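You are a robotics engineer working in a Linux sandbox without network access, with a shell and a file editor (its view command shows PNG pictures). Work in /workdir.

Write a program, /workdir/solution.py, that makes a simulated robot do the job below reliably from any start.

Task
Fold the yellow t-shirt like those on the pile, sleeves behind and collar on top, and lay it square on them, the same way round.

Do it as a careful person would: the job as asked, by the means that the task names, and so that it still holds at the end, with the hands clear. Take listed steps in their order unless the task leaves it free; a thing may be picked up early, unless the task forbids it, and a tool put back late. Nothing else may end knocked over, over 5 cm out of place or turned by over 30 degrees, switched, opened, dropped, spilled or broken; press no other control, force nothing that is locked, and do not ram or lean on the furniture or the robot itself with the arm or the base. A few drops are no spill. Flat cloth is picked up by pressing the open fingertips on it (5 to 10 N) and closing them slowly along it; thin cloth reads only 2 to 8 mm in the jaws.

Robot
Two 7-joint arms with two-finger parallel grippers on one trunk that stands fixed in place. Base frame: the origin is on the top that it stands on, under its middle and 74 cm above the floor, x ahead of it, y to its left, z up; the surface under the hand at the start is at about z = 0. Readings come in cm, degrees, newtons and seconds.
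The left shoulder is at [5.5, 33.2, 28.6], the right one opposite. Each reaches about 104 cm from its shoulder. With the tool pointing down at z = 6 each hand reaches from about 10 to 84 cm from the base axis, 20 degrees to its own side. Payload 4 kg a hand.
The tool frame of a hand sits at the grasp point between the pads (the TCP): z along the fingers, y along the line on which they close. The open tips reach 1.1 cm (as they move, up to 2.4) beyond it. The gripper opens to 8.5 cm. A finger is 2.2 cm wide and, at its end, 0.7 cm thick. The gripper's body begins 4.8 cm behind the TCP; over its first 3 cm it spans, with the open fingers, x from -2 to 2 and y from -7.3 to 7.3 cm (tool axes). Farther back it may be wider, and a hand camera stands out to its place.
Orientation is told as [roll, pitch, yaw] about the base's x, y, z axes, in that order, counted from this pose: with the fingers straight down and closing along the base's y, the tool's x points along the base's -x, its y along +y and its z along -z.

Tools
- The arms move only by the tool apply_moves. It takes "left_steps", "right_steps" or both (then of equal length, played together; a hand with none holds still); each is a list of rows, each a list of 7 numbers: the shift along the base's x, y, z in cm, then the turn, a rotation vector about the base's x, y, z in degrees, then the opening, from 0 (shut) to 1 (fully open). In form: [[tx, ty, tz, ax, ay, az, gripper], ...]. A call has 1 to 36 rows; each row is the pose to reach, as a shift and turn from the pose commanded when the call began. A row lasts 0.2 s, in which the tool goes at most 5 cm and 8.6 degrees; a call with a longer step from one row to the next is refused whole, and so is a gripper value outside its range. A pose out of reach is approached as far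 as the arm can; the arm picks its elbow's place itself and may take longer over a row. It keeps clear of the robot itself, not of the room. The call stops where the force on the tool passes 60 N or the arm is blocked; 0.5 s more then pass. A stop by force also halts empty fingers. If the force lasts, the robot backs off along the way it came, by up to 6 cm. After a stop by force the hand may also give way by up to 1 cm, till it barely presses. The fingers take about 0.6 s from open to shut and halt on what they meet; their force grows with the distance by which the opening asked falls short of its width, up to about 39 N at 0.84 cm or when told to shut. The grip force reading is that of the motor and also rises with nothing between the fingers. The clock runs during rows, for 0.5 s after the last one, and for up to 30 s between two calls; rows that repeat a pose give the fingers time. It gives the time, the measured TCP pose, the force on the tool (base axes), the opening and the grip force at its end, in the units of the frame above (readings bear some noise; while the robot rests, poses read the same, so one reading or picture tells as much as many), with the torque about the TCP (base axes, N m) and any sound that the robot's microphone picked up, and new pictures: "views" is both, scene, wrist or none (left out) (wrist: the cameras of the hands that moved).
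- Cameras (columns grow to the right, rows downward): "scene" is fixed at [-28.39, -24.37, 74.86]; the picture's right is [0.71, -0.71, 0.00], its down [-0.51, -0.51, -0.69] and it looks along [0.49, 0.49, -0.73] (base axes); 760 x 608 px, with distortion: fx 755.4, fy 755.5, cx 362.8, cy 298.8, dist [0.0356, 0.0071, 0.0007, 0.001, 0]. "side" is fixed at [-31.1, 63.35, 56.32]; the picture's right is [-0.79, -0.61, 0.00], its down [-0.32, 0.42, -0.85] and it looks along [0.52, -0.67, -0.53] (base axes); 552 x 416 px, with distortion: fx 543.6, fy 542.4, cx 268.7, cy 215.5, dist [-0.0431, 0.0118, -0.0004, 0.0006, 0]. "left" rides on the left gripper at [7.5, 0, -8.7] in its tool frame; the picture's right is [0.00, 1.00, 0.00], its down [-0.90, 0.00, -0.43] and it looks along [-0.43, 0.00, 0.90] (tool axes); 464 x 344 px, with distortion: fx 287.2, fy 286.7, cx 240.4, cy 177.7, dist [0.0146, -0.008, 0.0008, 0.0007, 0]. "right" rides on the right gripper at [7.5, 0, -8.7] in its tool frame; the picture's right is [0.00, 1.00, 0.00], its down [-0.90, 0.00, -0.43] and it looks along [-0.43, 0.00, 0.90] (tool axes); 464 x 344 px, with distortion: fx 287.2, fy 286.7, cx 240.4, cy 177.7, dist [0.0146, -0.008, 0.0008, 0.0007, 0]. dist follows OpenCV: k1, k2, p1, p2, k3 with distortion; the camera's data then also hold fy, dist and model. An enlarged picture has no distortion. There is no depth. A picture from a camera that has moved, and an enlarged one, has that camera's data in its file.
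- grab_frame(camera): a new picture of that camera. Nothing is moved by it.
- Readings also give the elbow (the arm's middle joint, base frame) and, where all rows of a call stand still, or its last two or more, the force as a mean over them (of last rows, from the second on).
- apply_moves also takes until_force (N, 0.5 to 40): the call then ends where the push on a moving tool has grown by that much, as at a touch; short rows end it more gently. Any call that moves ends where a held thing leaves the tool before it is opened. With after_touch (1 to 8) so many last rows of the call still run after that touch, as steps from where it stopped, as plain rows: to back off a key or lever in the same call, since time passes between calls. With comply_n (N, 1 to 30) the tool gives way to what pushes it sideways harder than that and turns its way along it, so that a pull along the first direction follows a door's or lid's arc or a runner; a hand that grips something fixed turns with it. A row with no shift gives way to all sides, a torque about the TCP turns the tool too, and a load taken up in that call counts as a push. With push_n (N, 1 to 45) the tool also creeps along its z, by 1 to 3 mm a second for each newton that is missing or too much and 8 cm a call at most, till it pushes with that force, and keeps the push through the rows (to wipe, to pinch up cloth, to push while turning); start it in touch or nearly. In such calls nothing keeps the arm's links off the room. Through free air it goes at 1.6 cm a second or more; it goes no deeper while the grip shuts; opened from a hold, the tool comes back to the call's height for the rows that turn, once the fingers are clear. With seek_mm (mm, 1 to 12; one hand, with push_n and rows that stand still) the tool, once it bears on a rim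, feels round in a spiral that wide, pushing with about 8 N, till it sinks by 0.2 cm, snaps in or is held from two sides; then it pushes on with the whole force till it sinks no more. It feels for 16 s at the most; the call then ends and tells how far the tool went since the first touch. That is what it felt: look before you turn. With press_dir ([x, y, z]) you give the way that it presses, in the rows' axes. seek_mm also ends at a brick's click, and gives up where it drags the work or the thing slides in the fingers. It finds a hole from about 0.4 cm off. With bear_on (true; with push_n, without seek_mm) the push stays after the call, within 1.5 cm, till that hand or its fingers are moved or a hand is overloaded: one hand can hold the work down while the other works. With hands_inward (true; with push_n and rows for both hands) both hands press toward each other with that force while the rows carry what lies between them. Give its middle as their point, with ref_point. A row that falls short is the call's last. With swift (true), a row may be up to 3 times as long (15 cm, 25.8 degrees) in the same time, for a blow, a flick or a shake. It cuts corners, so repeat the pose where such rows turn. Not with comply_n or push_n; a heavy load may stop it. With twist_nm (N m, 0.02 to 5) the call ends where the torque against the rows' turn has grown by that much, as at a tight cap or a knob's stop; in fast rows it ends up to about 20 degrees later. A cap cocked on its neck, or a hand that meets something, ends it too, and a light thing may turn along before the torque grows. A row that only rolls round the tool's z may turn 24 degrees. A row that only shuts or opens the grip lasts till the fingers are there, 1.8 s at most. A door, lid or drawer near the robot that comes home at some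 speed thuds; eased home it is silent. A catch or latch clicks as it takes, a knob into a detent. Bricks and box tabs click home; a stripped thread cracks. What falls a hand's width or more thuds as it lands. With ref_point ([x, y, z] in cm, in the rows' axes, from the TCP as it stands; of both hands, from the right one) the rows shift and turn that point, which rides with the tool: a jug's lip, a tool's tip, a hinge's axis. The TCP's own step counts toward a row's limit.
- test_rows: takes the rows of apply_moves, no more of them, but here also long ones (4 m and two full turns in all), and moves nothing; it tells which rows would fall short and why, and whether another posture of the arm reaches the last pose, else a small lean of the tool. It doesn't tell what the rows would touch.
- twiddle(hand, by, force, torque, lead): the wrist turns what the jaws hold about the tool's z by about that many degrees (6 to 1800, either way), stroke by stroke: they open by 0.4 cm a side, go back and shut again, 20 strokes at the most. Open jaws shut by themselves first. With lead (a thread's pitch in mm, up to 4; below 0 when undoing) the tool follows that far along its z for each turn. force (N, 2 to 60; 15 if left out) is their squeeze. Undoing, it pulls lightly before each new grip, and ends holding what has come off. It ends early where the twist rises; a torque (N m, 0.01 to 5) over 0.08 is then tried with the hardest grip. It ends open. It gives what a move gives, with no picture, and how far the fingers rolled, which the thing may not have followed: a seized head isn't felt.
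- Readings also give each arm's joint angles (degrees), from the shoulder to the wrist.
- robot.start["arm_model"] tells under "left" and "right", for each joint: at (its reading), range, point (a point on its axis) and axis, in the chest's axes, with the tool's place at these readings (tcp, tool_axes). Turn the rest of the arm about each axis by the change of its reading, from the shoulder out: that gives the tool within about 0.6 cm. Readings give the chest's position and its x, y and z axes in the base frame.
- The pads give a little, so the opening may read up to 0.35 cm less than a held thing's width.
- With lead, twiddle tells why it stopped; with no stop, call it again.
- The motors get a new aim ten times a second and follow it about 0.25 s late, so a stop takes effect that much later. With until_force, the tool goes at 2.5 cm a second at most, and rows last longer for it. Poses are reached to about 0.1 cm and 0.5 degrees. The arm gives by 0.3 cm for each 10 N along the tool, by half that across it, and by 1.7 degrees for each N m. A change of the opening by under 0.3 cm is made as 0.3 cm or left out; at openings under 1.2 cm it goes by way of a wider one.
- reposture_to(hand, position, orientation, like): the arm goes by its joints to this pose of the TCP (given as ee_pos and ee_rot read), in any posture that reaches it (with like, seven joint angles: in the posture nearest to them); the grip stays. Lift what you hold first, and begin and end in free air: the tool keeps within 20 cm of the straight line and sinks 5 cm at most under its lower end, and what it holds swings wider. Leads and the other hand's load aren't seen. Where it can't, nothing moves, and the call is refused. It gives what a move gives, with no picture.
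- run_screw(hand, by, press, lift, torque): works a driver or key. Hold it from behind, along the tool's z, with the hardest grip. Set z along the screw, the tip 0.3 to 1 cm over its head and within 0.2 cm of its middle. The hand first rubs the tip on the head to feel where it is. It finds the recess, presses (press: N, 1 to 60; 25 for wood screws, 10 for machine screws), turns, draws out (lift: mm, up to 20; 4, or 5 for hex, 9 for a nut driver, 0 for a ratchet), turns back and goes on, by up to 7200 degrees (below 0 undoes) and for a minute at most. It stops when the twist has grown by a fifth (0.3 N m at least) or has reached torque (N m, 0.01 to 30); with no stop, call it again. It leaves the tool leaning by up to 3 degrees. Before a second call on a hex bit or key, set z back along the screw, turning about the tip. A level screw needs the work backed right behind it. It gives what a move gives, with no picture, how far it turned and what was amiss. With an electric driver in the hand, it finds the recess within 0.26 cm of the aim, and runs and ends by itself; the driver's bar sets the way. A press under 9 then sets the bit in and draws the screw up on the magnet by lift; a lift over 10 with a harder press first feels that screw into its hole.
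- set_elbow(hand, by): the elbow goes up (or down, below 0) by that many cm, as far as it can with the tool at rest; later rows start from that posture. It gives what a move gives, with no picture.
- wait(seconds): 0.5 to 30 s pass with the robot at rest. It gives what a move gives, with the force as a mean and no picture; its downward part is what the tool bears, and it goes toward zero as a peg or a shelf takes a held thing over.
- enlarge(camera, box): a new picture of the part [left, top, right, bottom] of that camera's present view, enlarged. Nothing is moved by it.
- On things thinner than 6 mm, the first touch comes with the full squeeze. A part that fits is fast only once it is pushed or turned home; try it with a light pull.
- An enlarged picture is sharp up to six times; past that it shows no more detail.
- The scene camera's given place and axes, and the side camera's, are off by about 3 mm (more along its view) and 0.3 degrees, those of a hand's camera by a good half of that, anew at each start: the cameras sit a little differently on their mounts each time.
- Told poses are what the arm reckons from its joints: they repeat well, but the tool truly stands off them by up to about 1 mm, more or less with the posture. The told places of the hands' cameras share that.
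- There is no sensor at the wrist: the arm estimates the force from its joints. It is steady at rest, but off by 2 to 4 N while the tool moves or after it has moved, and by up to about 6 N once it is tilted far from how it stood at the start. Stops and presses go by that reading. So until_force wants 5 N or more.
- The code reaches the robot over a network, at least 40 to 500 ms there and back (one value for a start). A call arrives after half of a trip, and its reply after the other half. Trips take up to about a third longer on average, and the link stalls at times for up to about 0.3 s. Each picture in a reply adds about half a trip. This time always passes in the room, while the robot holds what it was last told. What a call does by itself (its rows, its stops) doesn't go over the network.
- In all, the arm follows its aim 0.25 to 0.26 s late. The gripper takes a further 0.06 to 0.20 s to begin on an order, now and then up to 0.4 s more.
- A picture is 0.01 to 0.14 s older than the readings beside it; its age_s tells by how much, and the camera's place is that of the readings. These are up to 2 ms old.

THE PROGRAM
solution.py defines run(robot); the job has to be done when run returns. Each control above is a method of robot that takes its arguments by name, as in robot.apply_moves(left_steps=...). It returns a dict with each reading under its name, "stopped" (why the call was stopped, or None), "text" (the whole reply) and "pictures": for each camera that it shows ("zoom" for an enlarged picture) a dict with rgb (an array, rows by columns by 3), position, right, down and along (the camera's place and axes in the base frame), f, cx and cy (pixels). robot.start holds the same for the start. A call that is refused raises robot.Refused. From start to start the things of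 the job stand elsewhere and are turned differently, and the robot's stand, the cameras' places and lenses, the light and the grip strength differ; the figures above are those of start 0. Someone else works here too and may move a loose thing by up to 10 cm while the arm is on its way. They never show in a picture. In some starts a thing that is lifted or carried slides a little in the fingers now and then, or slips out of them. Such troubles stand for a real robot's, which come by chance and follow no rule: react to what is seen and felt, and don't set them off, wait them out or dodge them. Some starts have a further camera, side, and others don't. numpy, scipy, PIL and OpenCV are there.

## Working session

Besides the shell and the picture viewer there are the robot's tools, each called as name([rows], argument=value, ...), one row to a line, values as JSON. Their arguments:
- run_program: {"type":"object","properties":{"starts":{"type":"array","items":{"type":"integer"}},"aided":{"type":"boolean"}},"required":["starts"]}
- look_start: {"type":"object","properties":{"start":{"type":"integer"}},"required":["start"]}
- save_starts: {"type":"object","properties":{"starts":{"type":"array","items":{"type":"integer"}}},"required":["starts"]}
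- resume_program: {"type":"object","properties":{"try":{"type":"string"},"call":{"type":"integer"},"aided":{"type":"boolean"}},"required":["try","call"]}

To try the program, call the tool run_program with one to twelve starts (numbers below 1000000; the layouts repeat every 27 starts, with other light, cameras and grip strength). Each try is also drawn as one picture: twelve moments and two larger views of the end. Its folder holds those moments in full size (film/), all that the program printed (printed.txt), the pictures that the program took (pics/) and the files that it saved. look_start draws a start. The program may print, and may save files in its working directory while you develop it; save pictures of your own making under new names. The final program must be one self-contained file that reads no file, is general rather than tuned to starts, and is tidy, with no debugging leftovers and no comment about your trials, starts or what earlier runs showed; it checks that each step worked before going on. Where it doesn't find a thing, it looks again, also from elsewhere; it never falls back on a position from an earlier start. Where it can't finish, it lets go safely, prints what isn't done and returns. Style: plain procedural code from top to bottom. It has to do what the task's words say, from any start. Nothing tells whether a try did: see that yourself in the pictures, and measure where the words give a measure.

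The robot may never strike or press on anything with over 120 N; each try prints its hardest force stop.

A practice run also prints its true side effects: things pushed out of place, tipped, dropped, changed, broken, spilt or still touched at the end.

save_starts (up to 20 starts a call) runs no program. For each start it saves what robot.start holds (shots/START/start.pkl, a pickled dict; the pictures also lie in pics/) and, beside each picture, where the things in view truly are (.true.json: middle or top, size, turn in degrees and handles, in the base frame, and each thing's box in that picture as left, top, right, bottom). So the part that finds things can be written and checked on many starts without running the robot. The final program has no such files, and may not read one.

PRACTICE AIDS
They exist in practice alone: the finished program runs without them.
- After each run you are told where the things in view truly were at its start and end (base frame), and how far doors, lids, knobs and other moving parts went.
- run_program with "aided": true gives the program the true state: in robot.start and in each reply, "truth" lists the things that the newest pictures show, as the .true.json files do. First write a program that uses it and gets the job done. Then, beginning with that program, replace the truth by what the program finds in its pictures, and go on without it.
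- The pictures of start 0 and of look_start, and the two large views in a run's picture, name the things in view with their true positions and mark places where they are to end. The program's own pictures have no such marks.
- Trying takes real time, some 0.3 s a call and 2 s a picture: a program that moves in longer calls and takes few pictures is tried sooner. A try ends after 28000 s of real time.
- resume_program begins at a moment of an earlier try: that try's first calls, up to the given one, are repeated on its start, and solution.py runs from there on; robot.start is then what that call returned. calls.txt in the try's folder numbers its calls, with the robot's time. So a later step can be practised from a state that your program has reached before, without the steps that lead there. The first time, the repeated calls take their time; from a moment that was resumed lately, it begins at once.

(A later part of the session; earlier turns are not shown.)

```bash
cd /workdir; cat dev/acts.py
```

```text
import os
from arm import *
def arc(p,q,hgt,z0=0.1,z1=1,n=6):
    t=np.linspace(0,np.pi,n+1); return at_height(np.array(p)+(np.array(q)-p)*((1-np.cos(t))/2)[:,None],z0+(z1-z0)*t/np.pi+hgt*np.sin(t))
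def setup(robot):
    now['robot']=robot; now['reply']=robot.start; read_arms(robot.start); note('start')
    return int(os.getcwd().split('start')[-1].split('_')[0])
def approach(plan):
    goals={h:p['joints'] for h,p in plan.items()}
    if len(plan)==1:
        (h,p),=plan.items(); goals[OTHER[h]]=out_of_the_way(OTHER[h],p['bodies'])
    take_postures(goals)
def carry(tag,grips,opening=0.4,speed=3.5,pics=None,swift=0):
    cost,plan=plan_grips(grips); note('=== '+tag,[],round(cost,1),{h:(np.round(p['path'][0],1).tolist(),np.round(p['tools'][0][:,2],2).tolist(),round(heading(p['tools'][0][:,1])-p['closing'])%180) for h,p in (plan or {}).items()})
    if cost>=NEVER: raise Trouble('infeasible '+tag)
    approach(plan)
    move({h:[fingertips_at(p['path'][0]+z*UP,p['tools'][0],opening) for z in (3,1.2,0)] for h,p in plan.items()},speed=2.5)
    move({h:[(aim_now(h)[0]+0.08*UP,aim_now(h)[1],0)] for h in plan},views='wrist' if pics else 'none')
    legs={h:[fingertips_at(t,R,0) for t,R in zip(p['path'][1:],p['tools'][1:])] for h,p in plan.items()}
    if swift: move({h:l[:swift]+[l[swift-1]] for h,l in legs.items()},speed=14.5,swift=True)
    move({h:l[swift:] for h,l in legs.items()},speed=speed,views=pics or 'none')
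    release(plan)
def release(plan):
    legs={}
    for h,p in plan.items():
        t,R=aim_now(h); w=np.array(p.get('wipe',(0,0,0.3)),float); g=p.get('open',0.4)
        legs[h]=[(t,R,g),(t+w*[0.6,0.6,0.2],R,g),(t+w,R,g),(t+w+2*UP,R,g),(t+w+(HOVER+3.5-min((t+w)[2],6))*UP,R,1)]
    move(legs,speed=3)
def slide(p,q):
    cost,plan=plan_grips([dict(path=np.array([(*p,1.5),(*q,1.5)]),closing=heading(np.subtract(q,p))+90,fussy=0.5)]); (h,g),=plan.items()
    approach(plan)
    move({h:[fingertips_at((*p,5),g['tools'][0],0.6)]})
    move({h:[fingertips_at((*p,0),g['tools'][0],0.6)]},speed=1,until_force=5)
    t,R=aim_now(h); e=t+np.r_[np.subtract(q,p),0]
    move({h:[(e,R,0.6),(e+8*UP,R,0.6)]},speed=3)
def frame():
    c=np.array(now['Y']['own_corners'])[:,:2]; N=np.array(now['Y']['neck'][:2]); Hm=(c[0]+c[1])/2
    a=unit(N-Hm); b=np.array([-a[1],a[0]])
    return c,N,Hm,a,b
def look(o,a,s0=-2,s1=40,w=24,dist=50):
    b=np.array([-a[1],a[0]])
    return look_down_at(at_height([o+s*a+t*b for s in np.linspace(s0,s1,4) for t in np.linspace(-w,w,4)],0),dist)
def yellow_points(pic,z=0.8):
    f=cv2.GaussianBlur(pic['rgb'],(0,0),0.8).astype(float); m=(f[...,2]<0.25*(f[...,0]+f[...,1]))&(f[...,0]>1.05*f[...,1])&(f[...,0]>40)
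    g=np.arange(-80,80,0.25); X,Y=np.meshgrid(g,g,indexing='ij'); uv=project(pic,np.stack([X,Y,0*X+z],-1))[0].astype(np.float32)
    o=cv2.remap(m.astype(np.uint8),uv[...,0],uv[...,1],cv2.INTER_NEAREST); L,n=ndimage.label(o); o=L==np.bincount(L.ravel())[1:].argmax()+1
    return np.c_[X[o],Y[o]]
def lay_grips(o,a,k):
    b=np.array([-a[1],a[0]]); P=lambda s,t,z: (*(o+s*a+t*b),z)
    return [dict(path=np.array([(*p,0.1),(*((p+P(4,m*18,0)[:2])/2),20),P(4,m*22,33),P(3,m*22,27),P(14,m*22,13),P(28,m*22,1.6)]),closing=cl,fussy=2) for p,m,cl in((k[0],1,0),(k[1],-1,-30))]
def stage1(o,a):
    slide((16,15),(36,13))
    k=np.array(now['Y']['own_corners'])[:,:2]
    carry('lay',lay_grips(o,a,[k[2]+[0,-0.3],k[3]+[-1.5,0.3]])); look(o,a,0,30)
def hem_grips(hem,a,F,th,r,drag,inset=2.0):
    G=[]; Hm=hem.mean(0)
    for p in [k+inset*unit(Hm-k) for k in hem]:
        p=p+0.6*a; r0=F-2.0; f=p+(F-0.6)*a
        up=[(*(f-a*np.cos(np.radians(t))*(r0+(r-r0)*min(1,t/60))),np.sin(np.radians(t))*(r0+(r-r0)*min(1,t/60))) for t in np.linspace(0,th,6)[1:]]
        dn=[(*(f-a*3),r*0.88),(*(f-a*(F*0.62+drag*0.2)),r*0.6),(*(p-a*(drag*0.45-1.5)),5),(*(p-a*(drag-1.5)),0.8)]
        G.append(dict(path=np.array([(*p,0.1)]+up+dn),closing=heading(a),wipe=(*(-a*1.0),0.5)))
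    return G
def hem_turn(th,r,drag,swift=0):
    c,N,Hm,a,b=frame(); a=unit(np.array([[0,-1],[1,0]])@(c[0]-c[1])); a*=np.sign(a@(N-Hm)); F=((c[2]+c[3])/2-Hm)@a
    carry('hem',hem_grips(c[:2],a,F,th,r,drag),opening=0.35,swift=5*swift); look(Hm-drag*a,a)
def side_grips(o,a,b,hem,tip,width,deep=0.7,wipe=3.5,hk=0.8,inset=1.8,skew=0):
    G=[]
    ph,cl,off={0:(hem+inset*a-deep*b,b,1.5),45:(hem+1.3*a-1.3*b,b-a,1.0),90:(hem+0.7*a-1.4*b,a,0.8)}[skew]
    for p,z,cl,off in ((tip-0.7*b-1.8*a,1.4,b,1.5),(ph,0.9,cl,off)):
        t=(p-o)@b; land=width+0.7-(t-off); rho=(t-land)/2
        G.append(dict(path=arc(p,p-b*(t-land),hk*rho+0.3,z1=z),closing=heading(cl),wipe=(*(-b*wipe),0.7)))
    return G
def side(o,a,m,width,single=0,**k):
    c=frame()[0]; b=m*np.array([-a[1],a[0]]); hem=c[:2][np.argmax(c[:2]@b)]; tip=c[2:][np.argmax(c[2:]@b)]
    G=side_grips(o,a,b,hem,tip,width,**k)
    if not single: return carry('side',G,opening=0.35)
    carry('sleeve',G[:1],opening=0.35)
    c=frame()[0]; hem=c[:2][np.argmax(c[:2]@b)]
    carry('corner',side_grips(o,a,b,hem,tip,width,**k)[1:],opening=0.35)
def half_grips(o,a,kind,L,t=6.2,wipe=3.5,hk=14):
    b=np.array([-a[1],a[0]])
    if kind=='H1': return [dict(path=arc(o+1.0*a+k*b,o+(L-4.2)*a+k*b,hk,z0=0.2,z1=1.6),closing=heading(a),wipe=(*(a*wipe),0.7)) for k in(-t,t)]
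    if kind=='H2': return [dict(path=arc(o+(L-1.5)*a+k*b,o+1.4*a+k*b,hk,z0=0.2,z1=1.6),closing=heading(a),wipe=(*(-a*wipe),0.7)) for k in(-t,t)]
    if kind=='H3': return [dict(path=arc(o+1.0*a,o+(L-4.2)*a,hk,z1=1.6),closing=heading(a),wipe=(*(a*wipe),0.7))]
    if kind=='H4': return [dict(path=arc(o+1.4*a,o+(L-4.0)*a,hk,z1=1.6),closing=heading(b),wipe=(*(a*wipe),0.7),open=0.9)]
def strip_frame(pts,a):
    best=min(np.arange(-15,15.1,1),key=lambda d:np.std(pts@toward(heading(a)+90+d))); a=toward(heading(a)+best); b=np.array([-a[1],a[0]])
    t0=np.mean(pts@b); s=(pts@a)[np.abs(pts@b-t0)<7]; s0,s1=np.percentile(s,[0.7,99.9]); note('strip',[],round(s1-s0,1),np.ptp(np.percentile(pts@b,[2,98])).round(1))
    return s0*a+t0*b,a,s1-s0
def transfer(pts,d,flip,two=False,pile=None):
    """d: from the fold edge toward the collar edge"""
    b=np.array([-d[1],d[0]]); t=pts@b; t0=(np.percentile(t,2)+np.percentile(t,98))/2; s0=np.percentile((pts@d)[np.abs(t-t0)<5],0.5)
    pc=np.array(now['Wh']['centre'][:2]); pa=toward(now['Wh']['yaw']+90); G=[]
    e=-pa if flip else pa; spin=wrapped(heading(e)-heading(d)); eb=np.array([-e[1],e[0]])
    for k in ((-6.3,6.3) if two else (0,)):
        p=(s0+1.0)*d+(t0+k)*b; Q=lambda s,z:(*(pc+s*pa+k*eb),z)
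        path=[(*p,0.35),(*(p+5*d),11),(*(p+15*d),20),(*(p+16*d),27)]; top=np.array(Q(12,27))
        path+=[np.array(path[-1])+(top-path[-1])*f for f in (0.25,0.5,0.75,1)]+[Q(11,22),Q(6,20),Q(0,16),Q(-5,11),Q(-8.7,5.2)]
        G.append(dict(path=np.array(path),closing=heading(d),open=0.5,spin=spin*np.array([0,0,0,0,.25,.5,.75,1,1,1,1,1,1])))
    carry('transfer',G,opening=0.5,pics='both'); look(pc,pa,-13,13,13,36)

def guarded(f):
    try: f()
    except Exception:
        import traceback; note('CRASH',[],traceback.format_exc()[-500:])
```

```bash
cd /workdir; cat dev/arm.py
```

```text
import numpy as np
import cv2
from scipy import ndimage
from scipy.spatial.transform import Rotation

HANDS = ("left", "right")
OTHER = {"left": "right", "right": "left"}
DOWN = np.diag([-1.0, 1.0, -1.0])      # tool axes at roll = pitch = yaw = 0
UP = np.array([0.0, 0.0, 1.0])
HOVER = 9.0                            # fingertip height for moves with empty hands
NEVER = 1e3                            # cost of what cannot be done

# Balls that cover an arm: (share of the link, radius) and (place in the tool frame, radius).
UPPER_ARM = np.array([(0.0, 7.0), (0.25, 5.5), (0.5, 5.0), (0.75, 5.5), (1.0, 7.0)])
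FOREARM = np.array([(0.28, 5.0), (0.52, 4.2), (0.76, 4.5), (1.0, 5.8)])
GRIPPER = np.array([(0, 0, -23, 4.5), (3.5, 2, -16, 4.2), (3.5, -2, -16, 4.2), (0, 0, -12, 4.3), (7.5, 0, -9, 2.3),
                    (0, 3, -6, 3.2), (0, -3, -6, 3.2), (0, 0, -1, 2.5)])
RADII = np.r_[UPPER_ARM[:, 1], FOREARM[:, 1], GRIPPER[:, 3]]
# Balls that cover the trunk: foot, plate, mast and head.
TRUNK = np.array([(0, 0, 3, 6.0)] + [(x, 0, 10, 3.8) for x in (-10, -5, 0, 4)]
                 + [(-16 * k / 18, 0, 10 + 60 * k / 18, 2.0) for k in range(19)] + [(-14, 0, 80, 8.0)])

now = {}                               # the robot, its last reply and what it was last told
room = {}                              # the wall, the table top and the pile


class Trouble(Exception):
    """A step that could not be done."""


# ---------------------------------------------------------------- geometry

def unit(v):
    return v / np.maximum(np.linalg.norm(v, axis=-1, keepdims=True), 1e-9)


def heading(v):
    return np.degrees(np.arctan2(v[..., 1], v[..., 0]))


def toward(angle):
    return np.stack([np.cos(np.radians(angle)), np.sin(np.radians(angle))], -1)


def wrapped(angle):
    return (angle + 180) % 360 - 180


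def at_height(xy, z):
    xy = np.asarray(xy, float)
    return np.concatenate([xy, np.broadcast_to(z, xy.shape[:-1])[..., None]], -1)


def turn(axis, degrees):
    """Rotation matrices about unit axes; both may be arrays."""
    k = np.cross(np.eye(3), np.asarray(axis, float)[..., None, :])
    a = np.radians(degrees)[..., None, None]
    return np.eye(3) + np.sin(a) * k + (1 - np.cos(a)) * (k @ k)


def tip_length(opening):
    """How far the fingertips reach beyond the TCP."""
    return np.interp(opening, [0, 0.4, 0.5, 0.6, 0.8, 1], [2.35, 2.27, 2.2, 2.08, 1.7, 1.1])


# ---------------------------------------------------------------- arm model

def read_arms(start):
    chest = np.array(start["chest position"])
    for hand in HANDS:
        model = {key: np.array(value, float) for key, value in start["arm_model"][hand].items()}
        model["point"] += chest
        model["tcp"] += chest
        model["axis"] = unit(model["axis"])
        model["tool_axes"] = Rotation.from_matrix(model["tool_axes"].T).as_matrix()
        now[hand] = {"model": model, "opening": 1.0, "aim": None}
        points, axes, _, _ = forward(hand, np.zeros(7))
        model["sign"] = np.sign(axes.sum(1))
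        model["shoulder"] = np.r_[points[0, :2], points[1, 2]]
        model["column"] = np.array([(*points[0, :2], z, 5.3) for z in (3, 9, 15, 21)])


def forward(hand, joints):
    """Joint places, joint axes, TCP and tool axes for an array of postures."""
    model = now[hand]["model"]
    frame = np.broadcast_to(np.eye(3), joints.shape[:-1] + (3, 3))
    shift, points, axes = 0, [], []
    for i in range(7):
        points.append(frame @ model["point"][i] + shift)
        axes.append(frame @ model["axis"][i])
        frame = frame @ turn(model["axis"][i], joints[..., i] - model["at"][i])
        shift = points[-1] - frame @ model["point"][i]
    return np.stack(points, -2), np.stack(axes, -2), frame @ model["tcp"] + shift, frame @ model["tool_axes"]


def inverse(hand, joints, tcp, tool, rounds):
    """Move postures to TCP poses with the least joint motion, as the arm does; also gives what is left."""
    low, high = now[hand]["model"]["range"].T
    for k in range(rounds + 1):
        points, axes, here, frame = forward(hand, joints)
        twist = np.cross(frame, tool, axis=-2).sum(-1) / 2
        miss = np.concatenate([tcp - here, 30 * twist], -1)
        if k == rounds:
            return joints, np.linalg.norm(tcp - here, axis=-1) + 10 * np.linalg.norm(tool - frame, axis=(-1, -2))
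        rates = np.concatenate([np.cross(axes, here[..., None, :] - points), 30 * axes], -1)
        step = np.degrees(rates @ np.linalg.solve(np.swapaxes(rates, -1, -2) @ rates + 4 * np.eye(6), miss[..., None]))[..., 0]
        joints = np.clip(joints + step / np.maximum(1, np.abs(step).max(-1, keepdims=True) / 25), low, high)


def postures_for(hand, tcp, tool, swing):
    """Elbow-up postures for TCP poses, with the elbow swung sideways by about `swing`."""
    model = now[hand]["model"]
    way = heading(tcp - 31 * tool[..., 2] - model["shoulder"])
    roll = wrapped(way - heading(tool[..., 1]) - 90)
    seed = np.stack(np.broadcast_arrays(way + swing / 2, 30, -0.7 * swing, 95, 0.3 * swing, 55, roll), -1)
    return inverse(hand, seed * model["sign"], tcp, tool, 14)


def balls(hand, joints):
    points, _, tcp, tool = forward(hand, joints)
    shoulder, elbow, wrist = (points[..., i, None, :] for i in (1, 3, 5))
    return np.concatenate([shoulder + (elbow - shoulder) * UPPER_ARM[:, :1], elbow + (wrist - elbow) * FOREARM[:, :1],
                           tcp[..., None, :] + GRIPPER[:, :3] @ np.swapaxes(tool, -1, -2)], -2)


def gap(centres, radii, others, other_radii):
    """Least distance between two sets of balls."""
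    square = ((centres ** 2).sum(-1)[..., :, None] + (others ** 2).sum(-1)[..., None, :]
              - 2 * centres @ np.swapaxes(others, -1, -2))
    return (np.sqrt(np.maximum(square, 0)) - radii[:, None] - other_radii).min((-1, -2))


def clearance(hand, body):
    """Distance of an arm's balls from the wall, the table, the trunk and both arms' columns."""
    fixed = np.r_[TRUNK, now[OTHER[hand]]["model"]["column"]]
    own = np.r_[now[hand]["model"]["column"], [(*now[hand]["model"]["shoulder"], 6.5)]]
    least = np.minimum(gap(body, RADII, fixed[:, :3], fixed[:, 3]), gap(body[..., 8:, :], RADII[8:], own[:, :3], own[:, 3]))
    least = np.minimum(least, (body[..., :-1, 2] - RADII[:-1]).min(-1))
    if "wall" in room:
        normal, distance = room["wall"]
        least = np.minimum(least, (distance - 2 - body[..., :2] @ normal - RADII).min(-1))
    return least


def crowding(distance):
    return np.where(distance < 0, NEVER - distance, np.maximum(4 - distance, 0) ** 2 / 4)


def posture_cost(hand, joints, miss, body):
    low, high = now[hand]["model"]["range"].T
    margin = np.minimum(joints - low, high - joints).min(-1)
    return np.where((miss > 1) | (margin < 3), NEVER + miss, np.maximum(20 - margin, 0) ** 2 / 100) + crowding(clearance(hand, body))


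def joints_now(hand):
    return np.array(now["reply"][hand + "_joint angles"], float)


# ---------------------------------------------------------------- planning of grips

def leaning(lean, yaw):
    """Tool axes with the fingers slanted toward the vector `lean`, by its length in degrees."""
    return turn(unit(np.cross(at_height(lean, 0), UP)), np.linalg.norm(lean, axis=-1)) @ turn(UP, yaw) @ DOWN


def grip_ways(hand, grip, partner):
    """Ways for one hand to carry out a grip, leaning as it needs to: costs, postures, tool axes and balls along its path."""
    spin = np.broadcast_to(grip.get("spin", 0), len(grip["path"]))
    skew, swing = (a.reshape(-1, 1) for a in np.meshgrid(np.arange(0.0, 360, 30), [0, -50, 50]))
    yaw = grip["closing"] - 90 + skew
    cost = grip.get("fussy", 24) * np.sin(np.radians(skew)) ** 2 + (swing / 80) ** 2
    changes = np.r_[[(0, 0)], 12 * toward(np.arange(0, 360, 60)), 24 * toward(np.arange(30, 360, 60))]
    trail = []
    for k, tip in enumerate(grip["path"]):
        if k == 0:
            lean = toward(yaw) * np.array([0, -10, 10, -20, 20, -30, 30])[:, None]
        else:
            lean = lean + changes
            cost = cost + (changes ** 2).sum(1) / 2000
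        tool = leaning(lean, yaw + spin[k])
        tcp = tip - tip_length(0) * tool[..., 2]
        joints, miss = postures_for(hand, tcp, tool, swing) if k == 0 else inverse(hand, joints, tcp, tool, 4)
        body = balls(hand, joints)
        cost = cost + posture_cost(hand, joints, miss, body) / 2 + (lean ** 2).sum(-1) / (2500 if k else 500)
        guess = 0
        if partner is not None:
            beside = partner["path"][k] + np.array([8, 16, 24, 32])[:, None] * UP
            guess = np.maximum(6 - gap(body, RADII, beside, 4.5), 0) ** 2 / 12
        alive = np.flatnonzero(cost.min(1) < cost.min() + 15)
        pick = alive[:, None], (cost + guess)[alive].argmin(1)[:, None]
        cost, lean, joints, yaw = cost[pick], lean[pick], joints[pick], yaw[alive]
        trail = [[part[alive] for part in step] for step in trail] + [[joints, tool[pick], body[pick]]]
        if cost.min() > NEVER / 2:
            return None
    joints, tools, bodies = (np.concatenate(part, 1) for part in zip(*trail))
    above, miss = inverse(hand, joints[:, 0], at_height(grip["path"][0][:2], HOVER) - tip_length(0) * tools[:, 0, :, 2], tools[:, 0], 4)
    body = balls(hand, above)
    cost = cost[:, 0] + posture_cost(hand, above, miss, body) / 2 + np.abs(above - joints_now(hand)).max(1) / 300
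    return cost, above, tools, np.concatenate([body[:, None], bodies], 1)


def plan_grips(grips):
    """Share one or two grips out among the hands; gives the cost and each hand's grip, first posture and tool axes."""
    best = (NEVER, None)
    for order in (HANDS, HANDS[::-1]):
        ways = []
        for hand, grip, partner in zip(order, grips, grips[::-1] if len(grips) == 2 else [None]):
            ways.append(grip_ways(hand, grip, partner))
            if ways[-1] is None or ways[-1][0].min() > best[0]:
                break
        else:
            cost = ways[0][0]
            if len(grips) == 2:
                apart = gap(ways[0][3][:, None], RADII, ways[1][3][None], RADII).min(-1)
                cost = cost[:, None] + ways[1][0] + crowding(apart - 0.5) + np.maximum(9 - apart, 0) / 3
            pick = np.unravel_index(cost.argmin(), cost.shape)
            if cost[pick] < min(best[0], NEVER / 2):
                best = (cost[pick], {hand: dict(grip, joints=way[1][i], tools=way[2][i], bodies=way[3][i])
                                     for hand, grip, way, i in zip(order, grips, ways, pick)})
    return best


# ---------------------------------------------------------------- moving

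def find_route(hand, start, goal, other_joints, margin):
    """Postures that lead one empty hand to the goal posture past the room and the other arm, or None."""
    other = balls(OTHER[hand], other_joints)
    low, high = now[hand]["model"]["range"].T
    weights = np.array([1, 1, 0.7, 0.8, 0.4, 0.5, 0.25])

    def free(joints):
        body = balls(hand, joints)
        return np.minimum(np.minimum(clearance(hand, body), gap(body, RADII, other, RADII) + 1.5 - margin), body[..., -1, 2] - HOVER - 0.5)

    if np.abs(goal - start).max() < 3:
        return []
    ends = free(np.stack([start, goal]))
    if ends[1] < -1:
        return None
    enough = min(1.5, ends.min() - 0.3)

    def linked(a, b):
        count = int(np.abs((b - a) * weights).max() / 5) + 3
        return free(np.linspace(a, b, count)).min(0) > enough

    if linked(start, goal):
        return [goal]
    random = np.random.default_rng(0)
    trees = [[[start]], [[goal]]]
    for spread in (25, 40, 55, 70, 70, 70):
        stops = np.clip(start + (goal - start) * random.random((300, 1)) + random.normal(0, spread, (300, 7)) * weights, low + 8, high - 8)
        stops = stops[free(stops) > 2][:120]
        if not len(stops):
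            continue
        joined = []
        for tree in trees:
            tips = np.array([branch[-1] for branch in tree])
            nearest = np.linalg.norm((stops[:, None] - tips) * weights, axis=-1).argmin(1)
            joined.append({i: tree[nearest[i]] + [stops[i]] for i in np.flatnonzero(linked(tips[nearest], stops))})
        routes = [joined[0][i] + joined[1][i][-2::-1] for i in joined[0] if i in joined[1]]
        if routes:
            return min(routes, key=lambda route: np.linalg.norm(np.diff(route, axis=0) * weights, axis=1).sum())[1:]
        for tree, branches in zip(trees, joined):
            tree += branches.values()
    return None


def follow_route(hand, route):
    for goal in route:
        start = joints_now(hand)
        hops = int(np.abs(goal - start)[:6].max() / 70) + 1
        for joints in np.linspace(start, goal, hops + 1)[1:]:
            _, _, tcp, tool = forward(hand, joints)
            angles = Rotation.from_matrix(tool @ DOWN).as_euler("xyz", degrees=True)
            now["reply"] = now["robot"].reposture_to(hand=hand, position=tcp.tolist(), orientation=angles.tolist(), like=joints.tolist())
            now[hand]["aim"] = None
            note('hop', [hand], np.round(joints_now(hand) - joints), round(np.abs(goal - start).max() / hops))
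            if now["reply"]["stopped"]:
                raise Trouble("the arm was stopped on its way")


def rest_postures(hand):
    """Drawn-in postures all round the shoulder, the nearest first."""
    way, out, z, roll = (a.ravel() for a in np.meshgrid(np.arange(-165.0, 166, 15), [30, 42], [14, 26], [-90, 0, 90]))
    tcp = at_height(now[hand]["model"]["shoulder"][:2] + out[:, None] * toward(way), z)
    joints, miss = postures_for(hand, tcp, turn(UP, way + 180 + roll) @ DOWN, 0 * way)
    cost = posture_cost(hand, joints, miss, balls(hand, joints))
    joints = joints[cost < 3]
    return joints[np.argsort((np.abs(joints - joints_now(hand)) * [2, 1, 1, 1, 1, 1, 0.3]).sum(1))]


def out_of_the_way(hand, bodies, spare=6.0):
    """The nearest drawn-in posture that keeps the spare distance, or most of it, from the other arm's balls."""
    rests = np.r_[[joints_now(hand)], rest_postures(hand)]
    return rests[np.minimum(gap(balls(hand, rests)[:, None], RADII, bodies, RADII).min(1), spare).argmax()]


def take_postures(goals):
    """Bring the empty hands to the given postures, one after the other; an arm that is in the way draws back first."""
    for margin, drawn_back in ((4, 0), (4, 1), (4, 2), (1.5, 0), (1.5, 1), (1.5, 2)):
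        for first, second in (HANDS, HANDS[::-1]):
            legs = [(hand, goals.get(hand, joints_now(hand))) for hand in (first, second)]
            for hand in (second, first)[:drawn_back]:
                sweep = balls(OTHER[hand], np.linspace(joints_now(OTHER[hand]), dict(legs)[OTHER[hand]], 6))
                legs.insert(0, (hand, out_of_the_way(hand, sweep, 10)))
            joints, routes = {hand: joints_now(hand) for hand in HANDS}, []
            for hand, goal in legs:
                routes.append(find_route(hand, joints[hand], goal, joints[OTHER[hand]], margin))
                joints[hand] = goal
                if routes[-1] is None:
                    break
            else:
                try:
                    for (hand, _), route in zip(legs, routes):
                        follow_route(hand, route)
                    return
                except now["robot"].Refused:
                    note('REFUSED', [], hand, margin, drawn_back)
                    continue
    raise Trouble("no free way for the arms")


def aim_now(hand):
    """The pose that the hand was last told, or where it stands if it did not get there."""
    reply = now["reply"]
    return now[hand]["aim"] or (np.array(reply[hand + "_ee_pos"]),
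                                Rotation.from_euler("xyz", reply[hand + "_ee_rot"], degrees=True).as_matrix() @ DOWN)


def move(legs, speed=4.0, **options):
    """Move hands through lists of (TCP, tool axes, opening), in step with each other; tells whether they arrived."""
    last = {hand: (*aim_now(hand), now[hand]["opening"]) for hand in legs}
    rows = {hand: [] for hand in legs}
    for goals in zip(*legs.values()):
        goals = dict(zip(legs, goals))
        turns = {hand: Rotation.from_matrix(goals[hand][1] @ last[hand][1].T).as_rotvec() for hand in legs}
        count = max(max(np.linalg.norm(goals[hand][0] - last[hand][0]) / speed, np.linalg.norm(turns[hand]) / 0.14) for hand in legs)
        for hand in legs:
            (tcp, tool, opening), (origin, frame) = last[hand], aim_now(hand)
            for share in np.linspace(0, 1, int(count) + 2)[1:]:
                rotation = Rotation.from_rotvec(turns[hand] * share) * Rotation.from_matrix(tool @ frame.T)
                rows[hand].append(np.r_[tcp + (goals[hand][0] - tcp) * share - origin, rotation.as_rotvec(degrees=True),
                                        opening + (goals[hand][2] - opening) * share].tolist())
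        last = goals
    if len(rows[hand]) > 36:
        half = len(legs[hand]) // 2
        return all(move({hand: leg[part] for hand, leg in legs.items()}, speed, **options) for part in (np.s_[:half], np.s_[half:]))
    reply = now["reply"] = now["robot"].apply_moves(**{hand + "_steps": rows[hand] for hand in legs}, **options)
    arrived = not reply["stopped"] and all(np.linalg.norm(last[hand][0] - reply[hand + "_ee_pos"]) < 1.2 for hand in legs)
    for hand in legs:
        now[hand].update(opening=last[hand][2], aim=last[hand][:2] if arrived else None)
    note('move', list(legs), arrived)
    return arrived


def fingertips_at(tip, tool, opening):
    """The goal of a move that puts the lowest edge of the fingertips at the height of `tip`."""
    low_edge = 0.9 * abs(tool[2, 0]) + (0.7 + 4.25 * opening) * abs(tool[2, 1])
    return np.asarray(tip) - tip_length(opening) * tool[:, 2] + low_edge * UP, tool, opening


# ---------------------------------------------------------------- cameras

def project(picture, points):
    """Pixels and depths of points in the base frame."""
    offset = np.asarray(points, float) - picture["position"]
    depth = offset @ picture["along"]
    x, y = (offset @ picture[axis] / np.maximum(depth, 1e-6) for axis in ("right", "down"))
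    square = x * x + y * y
    k1, k2, p1, p2, k3 = picture.get("dist", np.zeros(5))
    scale = 1 + square * (k1 + square * (k2 + square * k3))
    x, y = x * scale + 2 * p1 * x * y + p2 * (square + 2 * x * x), y * scale + p1 * (square + 2 * y * y) + 2 * p2 * x * y
    pixels = np.stack([picture["f"] * x + picture["cx"], picture.get("fy", picture["f"]) * y + picture["cy"]], -1)
    return np.where(((square < 2) & (depth > 0))[..., None], pixels, -10), depth


def sight_gap(eye, targets, centres, radii):
    """How far the lines from an eye to the targets pass from some balls."""
    rays = targets - eye[..., None, :]
    lengths = np.linalg.norm(rays, axis=-1)[..., None]
    offsets = centres - eye[..., None, :]
    along = unit(rays) @ np.swapaxes(offsets, -1, -2)
    nearest = np.clip(along, 0, lengths)
    return (np.sqrt(np.maximum((offsets ** 2).sum(-1)[..., None, :] - 2 * nearest * along + nearest ** 2, 0)) - radii).min(-1)


def camera_mount(hand):
    """Place and axes (right, down, along) of a hand's camera in its tool frame."""
    start = now["robot"].start
    picture = start["pictures"][hand]
    tool = Rotation.from_euler("xyz", start[hand + "_ee_rot"], degrees=True).as_matrix() @ DOWN
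    axes = np.array([picture[name] for name in ("right", "down", "along")]).T
    return tool.T @ (np.array(picture["position"]) - start[hand + "_ee_pos"]), tool.T @ axes


def plan_look(hand, targets, distance):
    """Cost and posture from which a hand's camera sees the targets best."""
    place, axes = camera_mount(hand)
    picture = now["robot"].start["pictures"][hand]
    height, width = picture["rgb"].shape[:2]
    slants = [(0, 0)] + [(tilt, way) for tilt in (12, 24, 36) for way in range(0, 360, 45)]
    tilt, way, roll, far = np.array([(*slant, roll, far) for slant in slants for roll in range(0, 360, 30) for far in (1, 1.15, 1.3)], float).T
    camera = turn(at_height(toward(way), 0), tilt) @ turn(UP, roll) @ DOWN
    eye = targets.mean(0) - (distance * far)[:, None] * unit(camera @ [0, -0.2, 1])
    tool = camera @ axes.T
    joints, miss = postures_for(hand, eye - tool @ place, tool, 0 * tilt)
    body = balls(hand, joints)
    local = (targets - eye[:, None]) @ camera
    across, down = (picture["f"] * local[..., i] / local[..., 2] + picture[name] for i, name in enumerate(("cx", "cy")))
    seen = (across > 8) & (across < width - 8) & (down > 8) & (down < np.where(np.abs(across - width / 2) < 60, 0.85, 0.62) * height)
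    fixed = np.r_[TRUNK, now["left"]["model"]["column"], now["right"]["model"]["column"]]
    seen &= (sight_gap(eye, targets, fixed[:, :3], fixed[:, 3]) > 0) & (sight_gap(eye, targets, body[:, :9], RADII[:9]) > 0)
    cost = (posture_cost(hand, joints, miss, body) + 80 * (1 - seen.mean(1)) + (tilt / 18) ** 2 + 3 * (far - 1)
            + np.abs(joints - joints_now(hand)).max(1) / 150)
    return cost.min(), joints[cost.argmin()], eye[cost.argmin()]


def look_down_at(targets, distance=48):
    """Bring one hand's camera over the targets, with the other arm out of the view, and take its picture."""
    plans = {hand: plan_look(hand, targets, distance) for hand in HANDS}
    hand = min(HANDS, key=lambda hand: plans[hand][0])
    cost, joints, eye = plans[hand]
    if cost >= NEVER:
        raise Trouble("no place to look from")
    other = OTHER[hand]
    rests = np.r_[[joints_now(other)], rest_postures(other)]
    bodies = balls(other, rests)
    spare = np.minimum(sight_gap(eye, targets, bodies, RADII).min(1), gap(bodies, RADII, balls(hand, joints), RADII))
    pick = np.minimum(spare, 3).argmax()
    take_postures({hand: joints, other: rests[pick]} if pick else {hand: joints})
    note('look', [], hand, round(cost, 1))
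    return now["robot"].grab_frame(camera=hand)["pictures"][hand]


import time
def note(tag, hands=(), *more):
    r = now['reply']; now.setdefault('t0', time.time())
    with open('log.txt', 'a') as f:
        print(f"[{time.time()-now['t0']:.0f}s t={r['t']}]", tag, *more, str(r['stopped'])[:90] if r['stopped'] and hands else '', file=f)
        if tag != 'hop':
            for h in hands: print('    ', h, r[h+'_ee_pos'], r[h+'_ee_rot'], 'F', r[h+'_contact_force'], 'open', r[h+'_opening'], np.round(r[h+'_joint angles']).astype(int).tolist(), file=f)
        if hands and 'short' in r['text']: print('     SHORT', [l for l in r['text'].split('\n') if 'short' in l], file=f)
        for t in r.get('truth', []) or []:
            if 'yellow' in t['name']:
                if t != now.get('Y') and tag != 'hop': print('     own', t['own_corners'], 'neck', t['neck'], 'open', t['lies_open'], 'top', t['top_z'], file=f)
                now['Y'] = t
            if 'white' in t['name']: now['Wh'] = t
```

run_program(starts=[5,32,59,86,113,140,167,194,221,248,275,302], aided=true)

```text
start 5: the program ran to its end; ended at 123 s after 31 calls; force stops 0; side effects: none; picture: runs/011_start5/film.png
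truly, at the start (base frame, cm): yellow t-shirt middle [13.5, 16.2, 2.3], its own corners (two of the hem, then the upper outer ends) [[4.6, 14.3, 0.2], [11.5, 8.3, 1.5], [18.9, 7.3, 1.1], [10.0, 26.3, 0.1]], the middle of its top edge [24.2, 12.7, 1.4], 24% lying open; folded white t-shirt middle [29.8, -20.4, 3.0], turned -63.0 degrees; folded teal t-shirt middle [29.9, -19.5, 1.0], turned -66.0 degrees
truly, at the end (base frame, cm): yellow t-shirt middle [17.0, 18.2, 1.1], its own corners (two of the hem, then the upper outer ends) [[22.0, 28.7, 3.2], [9.2, 12.2, 1.4], [10.4, -3.8, 0.9], [24.9, 34.4, 1.0]], the middle of its top edge [18.1, 15.5, 0.8], 49% lying open

start 32: the program ran to its end; ended at 194 s after 58 calls; force stops 0; side effects: none; picture: runs/011_start32/film.png
truly, at the start (base frame, cm): yellow t-shirt middle [13.5, 16.2, 2.3], its own corners (two of the hem, then the upper outer ends) [[4.6, 14.3, 0.2], [11.5, 8.3, 1.5], [18.9, 7.3, 1.1], [10.0, 26.3, 0.1]], the middle of its top edge [24.2, 12.8, 1.4], 24% lying open; folded white t-shirt middle [29.8, -20.3, 3.0], turned -63.0 degrees; folded teal t-shirt middle [29.9, -19.5, 1.0], turned -66.0 degrees
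truly, at the end (base frame, cm): yellow t-shirt middle [28.0, -21.8, 5.7], its own corners (two of the hem, then the upper outer ends) [[29.8, -15.7, 4.7], [39.4, -24.6, 4.5], [28.8, -24.7, 5.1], [28.6, -22.0, 4.7]], the middle of its top edge [33.7, -16.9, 4.8], 30% lying open; folded white t-shirt middle [29.9, -20.5, 3.0], turned -63.0 degrees; folded teal t-shirt middle [30.1, -19.7, 1.0], turned -66.0 degrees

start 59: the program ran to its end; ended at 209 s after 64 calls; force stops 0; side effects: none; picture: runs/011_start59/film.png
truly, at the start (base frame, cm): yellow t-shirt middle [13.5, 16.2, 2.3], its own corners (two of the hem, then the upper outer ends) [[4.6, 14.3, 0.2], [11.5, 8.3, 1.5], [18.9, 7.3, 1.1], [10.0, 26.3, 0.1]], the middle of its top edge [24.2, 12.7, 1.4], 24% lying open; folded white t-shirt middle [29.8, -20.4, 3.0], turned -63.0 degrees; folded teal t-shirt middle [29.9, -19.5, 1.0], turned -66.0 degrees
truly, at the end (base frame, cm): yellow t-shirt middle [28.2, -21.5, 5.6], its own corners (two of the hem, then the upper outer ends) [[35.7, -14.1, 4.5], [40.6, -24.5, 5.0], [27.1, -17.4, 5.9], [27.8, -25.4, 4.6]], the middle of its top edge [35.5, -18.6, 6.6], 28% lying open; folded white t-shirt middle [29.8, -20.4, 3.0], turned -63.0 degrees; folded teal t-shirt middle [29.9, -19.5, 1.0], turned -66.0 degrees

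start 86: the program ran to its end; ended at 184 s after 57 calls; force stops 0; side effects: none; picture: runs/011_start86/film.png
truly, at the start (base frame, cm): yellow t-shirt middle [13.5, 16.2, 2.3], its own corners (two of the hem, then the upper outer ends) [[4.6, 14.3, 0.2], [11.5, 8.3, 1.5], [18.9, 7.3, 1.1], [10.0, 26.3, 0.1]], the middle of its top edge [24.2, 12.7, 1.4], 24% lying open; folded white t-shirt middle [29.8, -20.4, 3.0], turned -63.0 degrees; folded teal t-shirt middle [29.9, -19.5, 1.0], turned -66.0 degrees
truly, at the end (base frame, cm): yellow t-shirt middle [30.5, -20.7, 5.8], its own corners (two of the hem, then the upper outer ends) [[35.7, -12.9, 4.2], [40.0, -25.3, 4.0], [34.4, -19.9, 4.2], [34.8, -16.3, 4.2]], the middle of its top edge [39.5, -20.7, 4.2], 29% lying open; folded white t-shirt middle [29.8, -20.4, 3.0], turned -63.0 degrees; folded teal t-shirt middle [29.9, -19.5, 1.0], turned -66.0 degrees

start 113: the program ran to its end; ended at 80 s after 22 calls; force stops 0; side effects: tee is still touched; picture: runs/011_start113/film.png
truly, at the start (base frame, cm): yellow t-shirt middle [13.5, 16.2, 2.3], its own corners (two of the hem, then the upper outer ends) [[4.6, 14.3, 0.2], [11.5, 8.3, 1.5], [18.9, 7.3, 1.1], [10.0, 26.3, 0.1]], the middle of its top edge [24.2, 12.8, 1.4], 24% lying open; folded white t-shirt middle [29.8, -20.3, 3.0], turned -63.0 degrees; folded teal t-shirt middle [29.9, -19.5, 1.0], turned -66.0 degrees
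truly, at the end (base frame, cm): yellow t-shirt middle [11.5, 15.0, 1.4], its own corners (two of the hem, then the upper outer ends) [[12.9, 29.0, 2.1], [6.9, 6.1, 4.3], [12.3, -6.9, 1.0], [15.9, 35.0, 1.9]], the middle of its top edge [9.7, 15.2, 0.2], 40% lying open; folded white t-shirt middle [29.8, -20.3, 3.0], turned -63.0 degrees; folded teal t-shirt middle [29.9, -19.5, 1.0], turned -66.0 degrees

start 140: the program ran to its end; ended at 179 s after 59 calls; force stops 0; side effects: none; picture: runs/011_start140/film.png
truly, at the start (base frame, cm): yellow t-shirt middle [13.5, 16.2, 2.3], its own corners (two of the hem, then the upper outer ends) [[4.6, 14.3, 0.2], [11.5, 8.3, 1.5], [18.9, 7.3, 1.1], [10.0, 26.3, 0.1]], the middle of its top edge [24.2, 12.8, 1.4], 24% lying open; folded white t-shirt middle [29.8, -20.3, 3.0], turned -63.0 degrees; folded teal t-shirt middle [29.9, -19.5, 1.0], turned -66.0 degrees
truly, at the end (base frame, cm): yellow t-shirt middle [26.9, -21.9, 5.5], its own corners (two of the hem, then the upper outer ends) [[33.8, -14.6, 4.2], [40.9, -25.1, 3.1], [25.3, -18.0, 6.7], [26.5, -22.9, 5.0]], the middle of its top edge [32.5, -19.2, 5.5], 31% lying open; folded white t-shirt middle [29.8, -20.3, 3.0], turned -63.0 degrees; folded teal t-shirt middle [29.9, -19.5, 1.0], turned -66.0 degrees

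start 167: the program ran to its end; ended at 199 s after 62 calls; force stops 0; side effects: none; picture: runs/011_start167/film.png
truly, at the start (base frame, cm): yellow t-shirt middle [13.5, 16.2, 2.3], its own corners (two of the hem, then the upper outer ends) [[4.6, 14.3, 0.2], [11.5, 8.3, 1.5], [18.9, 7.3, 1.1], [10.0, 26.3, 0.1]], the middle of its top edge [24.2, 12.8, 1.4], 24% lying open; folded white t-shirt middle [29.8, -20.3, 3.0], turned -63.0 degrees; folded teal t-shirt middle [29.9, -19.5, 1.0], turned -66.0 degrees
truly, at the end (base frame, cm): yellow t-shirt middle [28.2, -21.7, 5.8], its own corners (two of the hem, then the upper outer ends) [[31.7, -10.9, 4.5], [38.0, -24.8, 5.0], [31.2, -19.1, 6.3], [32.3, -23.7, 5.7]], the middle of its top edge [34.9, -20.1, 4.2], 28% lying open; folded white t-shirt middle [29.8, -20.3, 3.0], turned -63.0 degrees; folded teal t-shirt middle [29.9, -19.5, 1.0], turned -66.0 degrees

start 194: the program ran to its end; ended at 218 s after 67 calls; force stops 0; side effects: none; picture: runs/011_start194/film.png
truly, at the start (base frame, cm): yellow t-shirt middle [13.5, 16.2, 2.3], its own corners (two of the hem, then the upper outer ends) [[4.6, 14.3, 0.2], [11.5, 8.3, 1.5], [18.9, 7.3, 1.1], [10.0, 26.3, 0.1]], the middle of its top edge [24.2, 12.7, 1.4], 24% lying open; folded white t-shirt middle [29.8, -20.4, 3.0], turned -63.0 degrees; folded teal t-shirt middle [29.9, -19.5, 1.0], turned -66.0 degrees
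truly, at the end (base frame, cm): yellow t-shirt middle [29.4, -20.5, 5.7], its own corners (two of the hem, then the upper outer ends) [[31.7, -12.1, 4.5], [37.0, -27.8, 1.2], [40.9, -13.7, 5.5], [29.0, -27.0, 4.7]], the middle of its top edge [37.2, -16.6, 4.2], 28% lying open; folded white t-shirt middle [29.8, -20.4, 3.0], turned -63.0 degrees; folded teal t-shirt middle [29.9, -19.5, 1.0], turned -66.0 degrees

start 221: the program ran to its end; ended at 217 s after 67 calls; force stops 0; side effects: none; picture: runs/011_start221/film.png
truly, at the start (base frame, cm): yellow t-shirt middle [13.5, 16.2, 2.3], its own corners (two of the hem, then the upper outer ends) [[4.6, 14.3, 0.2], [11.5, 8.3, 1.5], [18.9, 7.3, 1.1], [10.0, 26.3, 0.1]], the middle of its top edge [24.2, 12.8, 1.4], 24% lying open; folded white t-shirt middle [29.8, -20.3, 3.0], turned -63.0 degrees; folded teal t-shirt middle [29.9, -19.5, 1.0], turned -66.0 degrees
truly, at the end (base frame, cm): yellow t-shirt middle [28.2, -21.2, 5.8], its own corners (two of the hem, then the upper outer ends) [[32.9, -10.7, 4.2], [41.3, -23.4, 4.7], [26.1, -16.0, 6.5], [30.1, -23.7, 5.7]], the middle of its top edge [34.1, -18.3, 6.2], 27% lying open; folded white t-shirt middle [29.8, -20.3, 3.0], turned -63.0 degrees; folded teal t-shirt middle [29.9, -19.5, 1.0], turned -66.0 degrees

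start 248: the program ran to its end; ended at 209 s after 59 calls; force stops 0; side effects: none; picture: runs/011_start248/film.png
truly, at the start (base frame, cm): yellow t-shirt middle [13.5, 16.2, 2.3], its own corners (two of the hem, then the upper outer ends) [[4.6, 14.3, 0.2], [11.5, 8.3, 1.5], [18.9, 7.3, 1.1], [10.0, 26.3, 0.1]], the middle of its top edge [24.2, 12.8, 1.4], 24% lying open; folded white t-shirt middle [29.8, -20.3, 3.0], turned -63.0 degrees; folded teal t-shirt middle [29.9, -19.5, 1.0], turned -66.0 degrees
truly, at the end (base frame, cm): yellow t-shirt middle [27.9, -20.7, 5.7], its own corners (two of the hem, then the upper outer ends) [[30.9, -14.2, 4.9], [32.2, -20.8, 4.7], [30.3, -13.5, 6.5], [32.4, -19.5, 4.9]], the middle of its top edge [36.0, -17.5, 4.2], 27% lying open; folded white t-shirt middle [29.8, -20.3, 3.0], turned -63.0 degrees; folded teal t-shirt middle [29.9, -19.5, 1.0], turned -66.0 degrees

start 275: the program ran to its end; ended at 213 s after 63 calls; force stops 0; side effects: none; picture: runs/011_start275/film.png
truly, at the start (base frame, cm): yellow t-shirt middle [13.5, 16.2, 2.3], its own corners (two of the hem, then the upper outer ends) [[4.6, 14.3, 0.2], [11.5, 8.3, 1.5], [18.9, 7.3, 1.1], [10.0, 26.3, 0.1]], the middle of its top edge [24.2, 12.8, 1.4], 24% lying open; folded white t-shirt middle [29.8, -20.3, 3.0], turned -63.0 degrees; folded teal t-shirt middle [29.9, -19.5, 1.0], turned -66.0 degrees
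truly, at the end (base frame, cm): yellow t-shirt middle [29.8, -20.2, 6.0], its own corners (two of the hem, then the upper outer ends) [[29.2, -15.3, 4.2], [30.4, -18.2, 4.2], [33.8, -16.5, 5.4], [33.6, -22.2, 4.8]], the middle of its top edge [38.7, -17.5, 5.0], 25% lying open; folded white t-shirt middle [29.8, -20.3, 3.0], turned -63.0 degrees; folded teal t-shirt middle [29.9, -19.5, 1.0], turned -66.0 degrees

start 302: the program ran to its end; ended at 182 s after 64 calls; force stops 0; side effects: none; picture: runs/011_start302/film.png
truly, at the start (base frame, cm): yellow t-shirt middle [13.5, 16.2, 2.3], its own corners (two of the hem, then the upper outer ends) [[4.6, 14.3, 0.2], [11.5, 8.3, 1.5], [18.9, 7.3, 1.1], [10.0, 26.3, 0.1]], the middle of its top edge [24.2, 12.8, 1.4], 24% lying open; folded white t-shirt middle [29.8, -20.3, 3.0], turned -63.0 degrees; folded teal t-shirt middle [29.9, -19.5, 1.0], turned -66.0 degrees
truly, at the end (base frame, cm): yellow t-shirt middle [30.6, -9.5, 4.2], its own corners (two of the hem, then the upper outer ends) [[22.7, -26.2, 5.3], [39.8, -11.4, 2.5], [27.3, -2.0, 0.1], [25.7, -11.1, 2.1]], the middle of its top edge [29.7, 2.7, 1.1], 32% lying open; folded white t-shirt middle [29.8, -20.3, 3.0], turned -63.0 degrees; folded teal t-shirt middle [29.9, -19.5, 1.0], turned -66.0 degrees
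```

```bash
cd /workdir; grep -h -A6 CRASH runs/011_*/log.txt | cut -c1-200 | head -30; grep -c . runs/011_*/log.txt; python dev/looks.py 4,60,-14,42 0.24 0:4 2 011 5 32 59 86 113 140 167 194 221 248 275 302; cat dev/looks.py
```

```text
[634s t=79.8] CRASH ot))
                                   ~~~~^^^^^^^
  File "solution.py", line 13, in main
    side(o,a,1,w,**k1); side(o,a,-1,w,**k2)
    ~~~~^^^^^^^^^^^^^^
  File "/workdir/dev/acts.py", line 76, in side
    if not single: return carry('side',G,opening=0.35)
--
[1019s t=123.2] CRASH                    ~~~~^^^^^^^
  File "solution.py", line 13, in main
    side(o,a,1,w,**k1); side(o,a,-1,w,**k2)
                        ~~~~^^^^^^^^^^^^^^^
  File "/workdir/dev/acts.py", line 76, in side
    if not single: return carry('side',G,opening=0.35)
                          ~~~~~^^^^^^^^^^^^^^^^^^^^^^^
runs/011_start113/log.txt:71
runs/011_start140/log.txt:143
runs/011_start167/log.txt:145
runs/011_start194/log.txt:156
runs/011_start221/log.txt:159
runs/011_start248/log.txt:142
runs/011_start275/log.txt:142
runs/011_start302/log.txt:146
runs/011_start32/log.txt:139
runs/011_start5/log.txt:92
runs/011_start59/log.txt:146
runs/011_start86/log.txt:140
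import sys,glob,re; sys.path.insert(0,'/workdir/dev')
from common import *
# ortho views of the grab_frame looks of several runs:  box res slice per_row runprefix [starts]
rows=[]
x0,x1,y0,y1=[float(v) for v in sys.argv[1].split(',')]; res=float(sys.argv[2]); sel=eval('np.s_['+sys.argv[3]+']'); per=int(sys.argv[4])
ds=sorted(glob.glob('/workdir/runs/'+sys.argv[5]+'_start*'),key=lambda d:int(re.findall(r'start(\d+)',d)[0]))
if sys.argv[6:]: ds=[d for d in ds if re.findall(r'start(\d+)',d)[0] in sys.argv[6:]]
for d in ds:
    r=[]; grabs={int(l.split()[0]) for l in open(d+'/calls.txt') if 'grab_frame' in l}
    for f in sorted(glob.glob(d+'/pics/*_left.png')+glob.glob(d+'/pics/*_right.png')):
        p=loadpic(f); k=int(f.split('/')[-1][:3])
        if p['position'][2]>33 and k and not glob.glob(f[:f.rindex('_')]+'_scene.png'):
            o=ortho(p,x0,x1,y0,y1,res,0.5); o=np.clip(o*(170/np.percentile(o.max(2),95)),0,255).astype(np.uint8); cv2.putText(o,d.split('start')[-1]+' '+f.split('/')[-1][:5],(3,14),0,0.5,(255,0,0),1); r.append(o)
    rows.append(r[sel])
n=max(len(r) for r in rows); z=0*o
rows=[np.hstack(r+[z]*(n-len(r))) for r in rows]
while len(rows)%per: rows.append(0*rows[0])
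cv2.imwrite('/workdir/dev/v.png',np.vstack([np.hstack(rows[k:k+per]) for k in range(0,len(rows),per)])[...,::-1])
```

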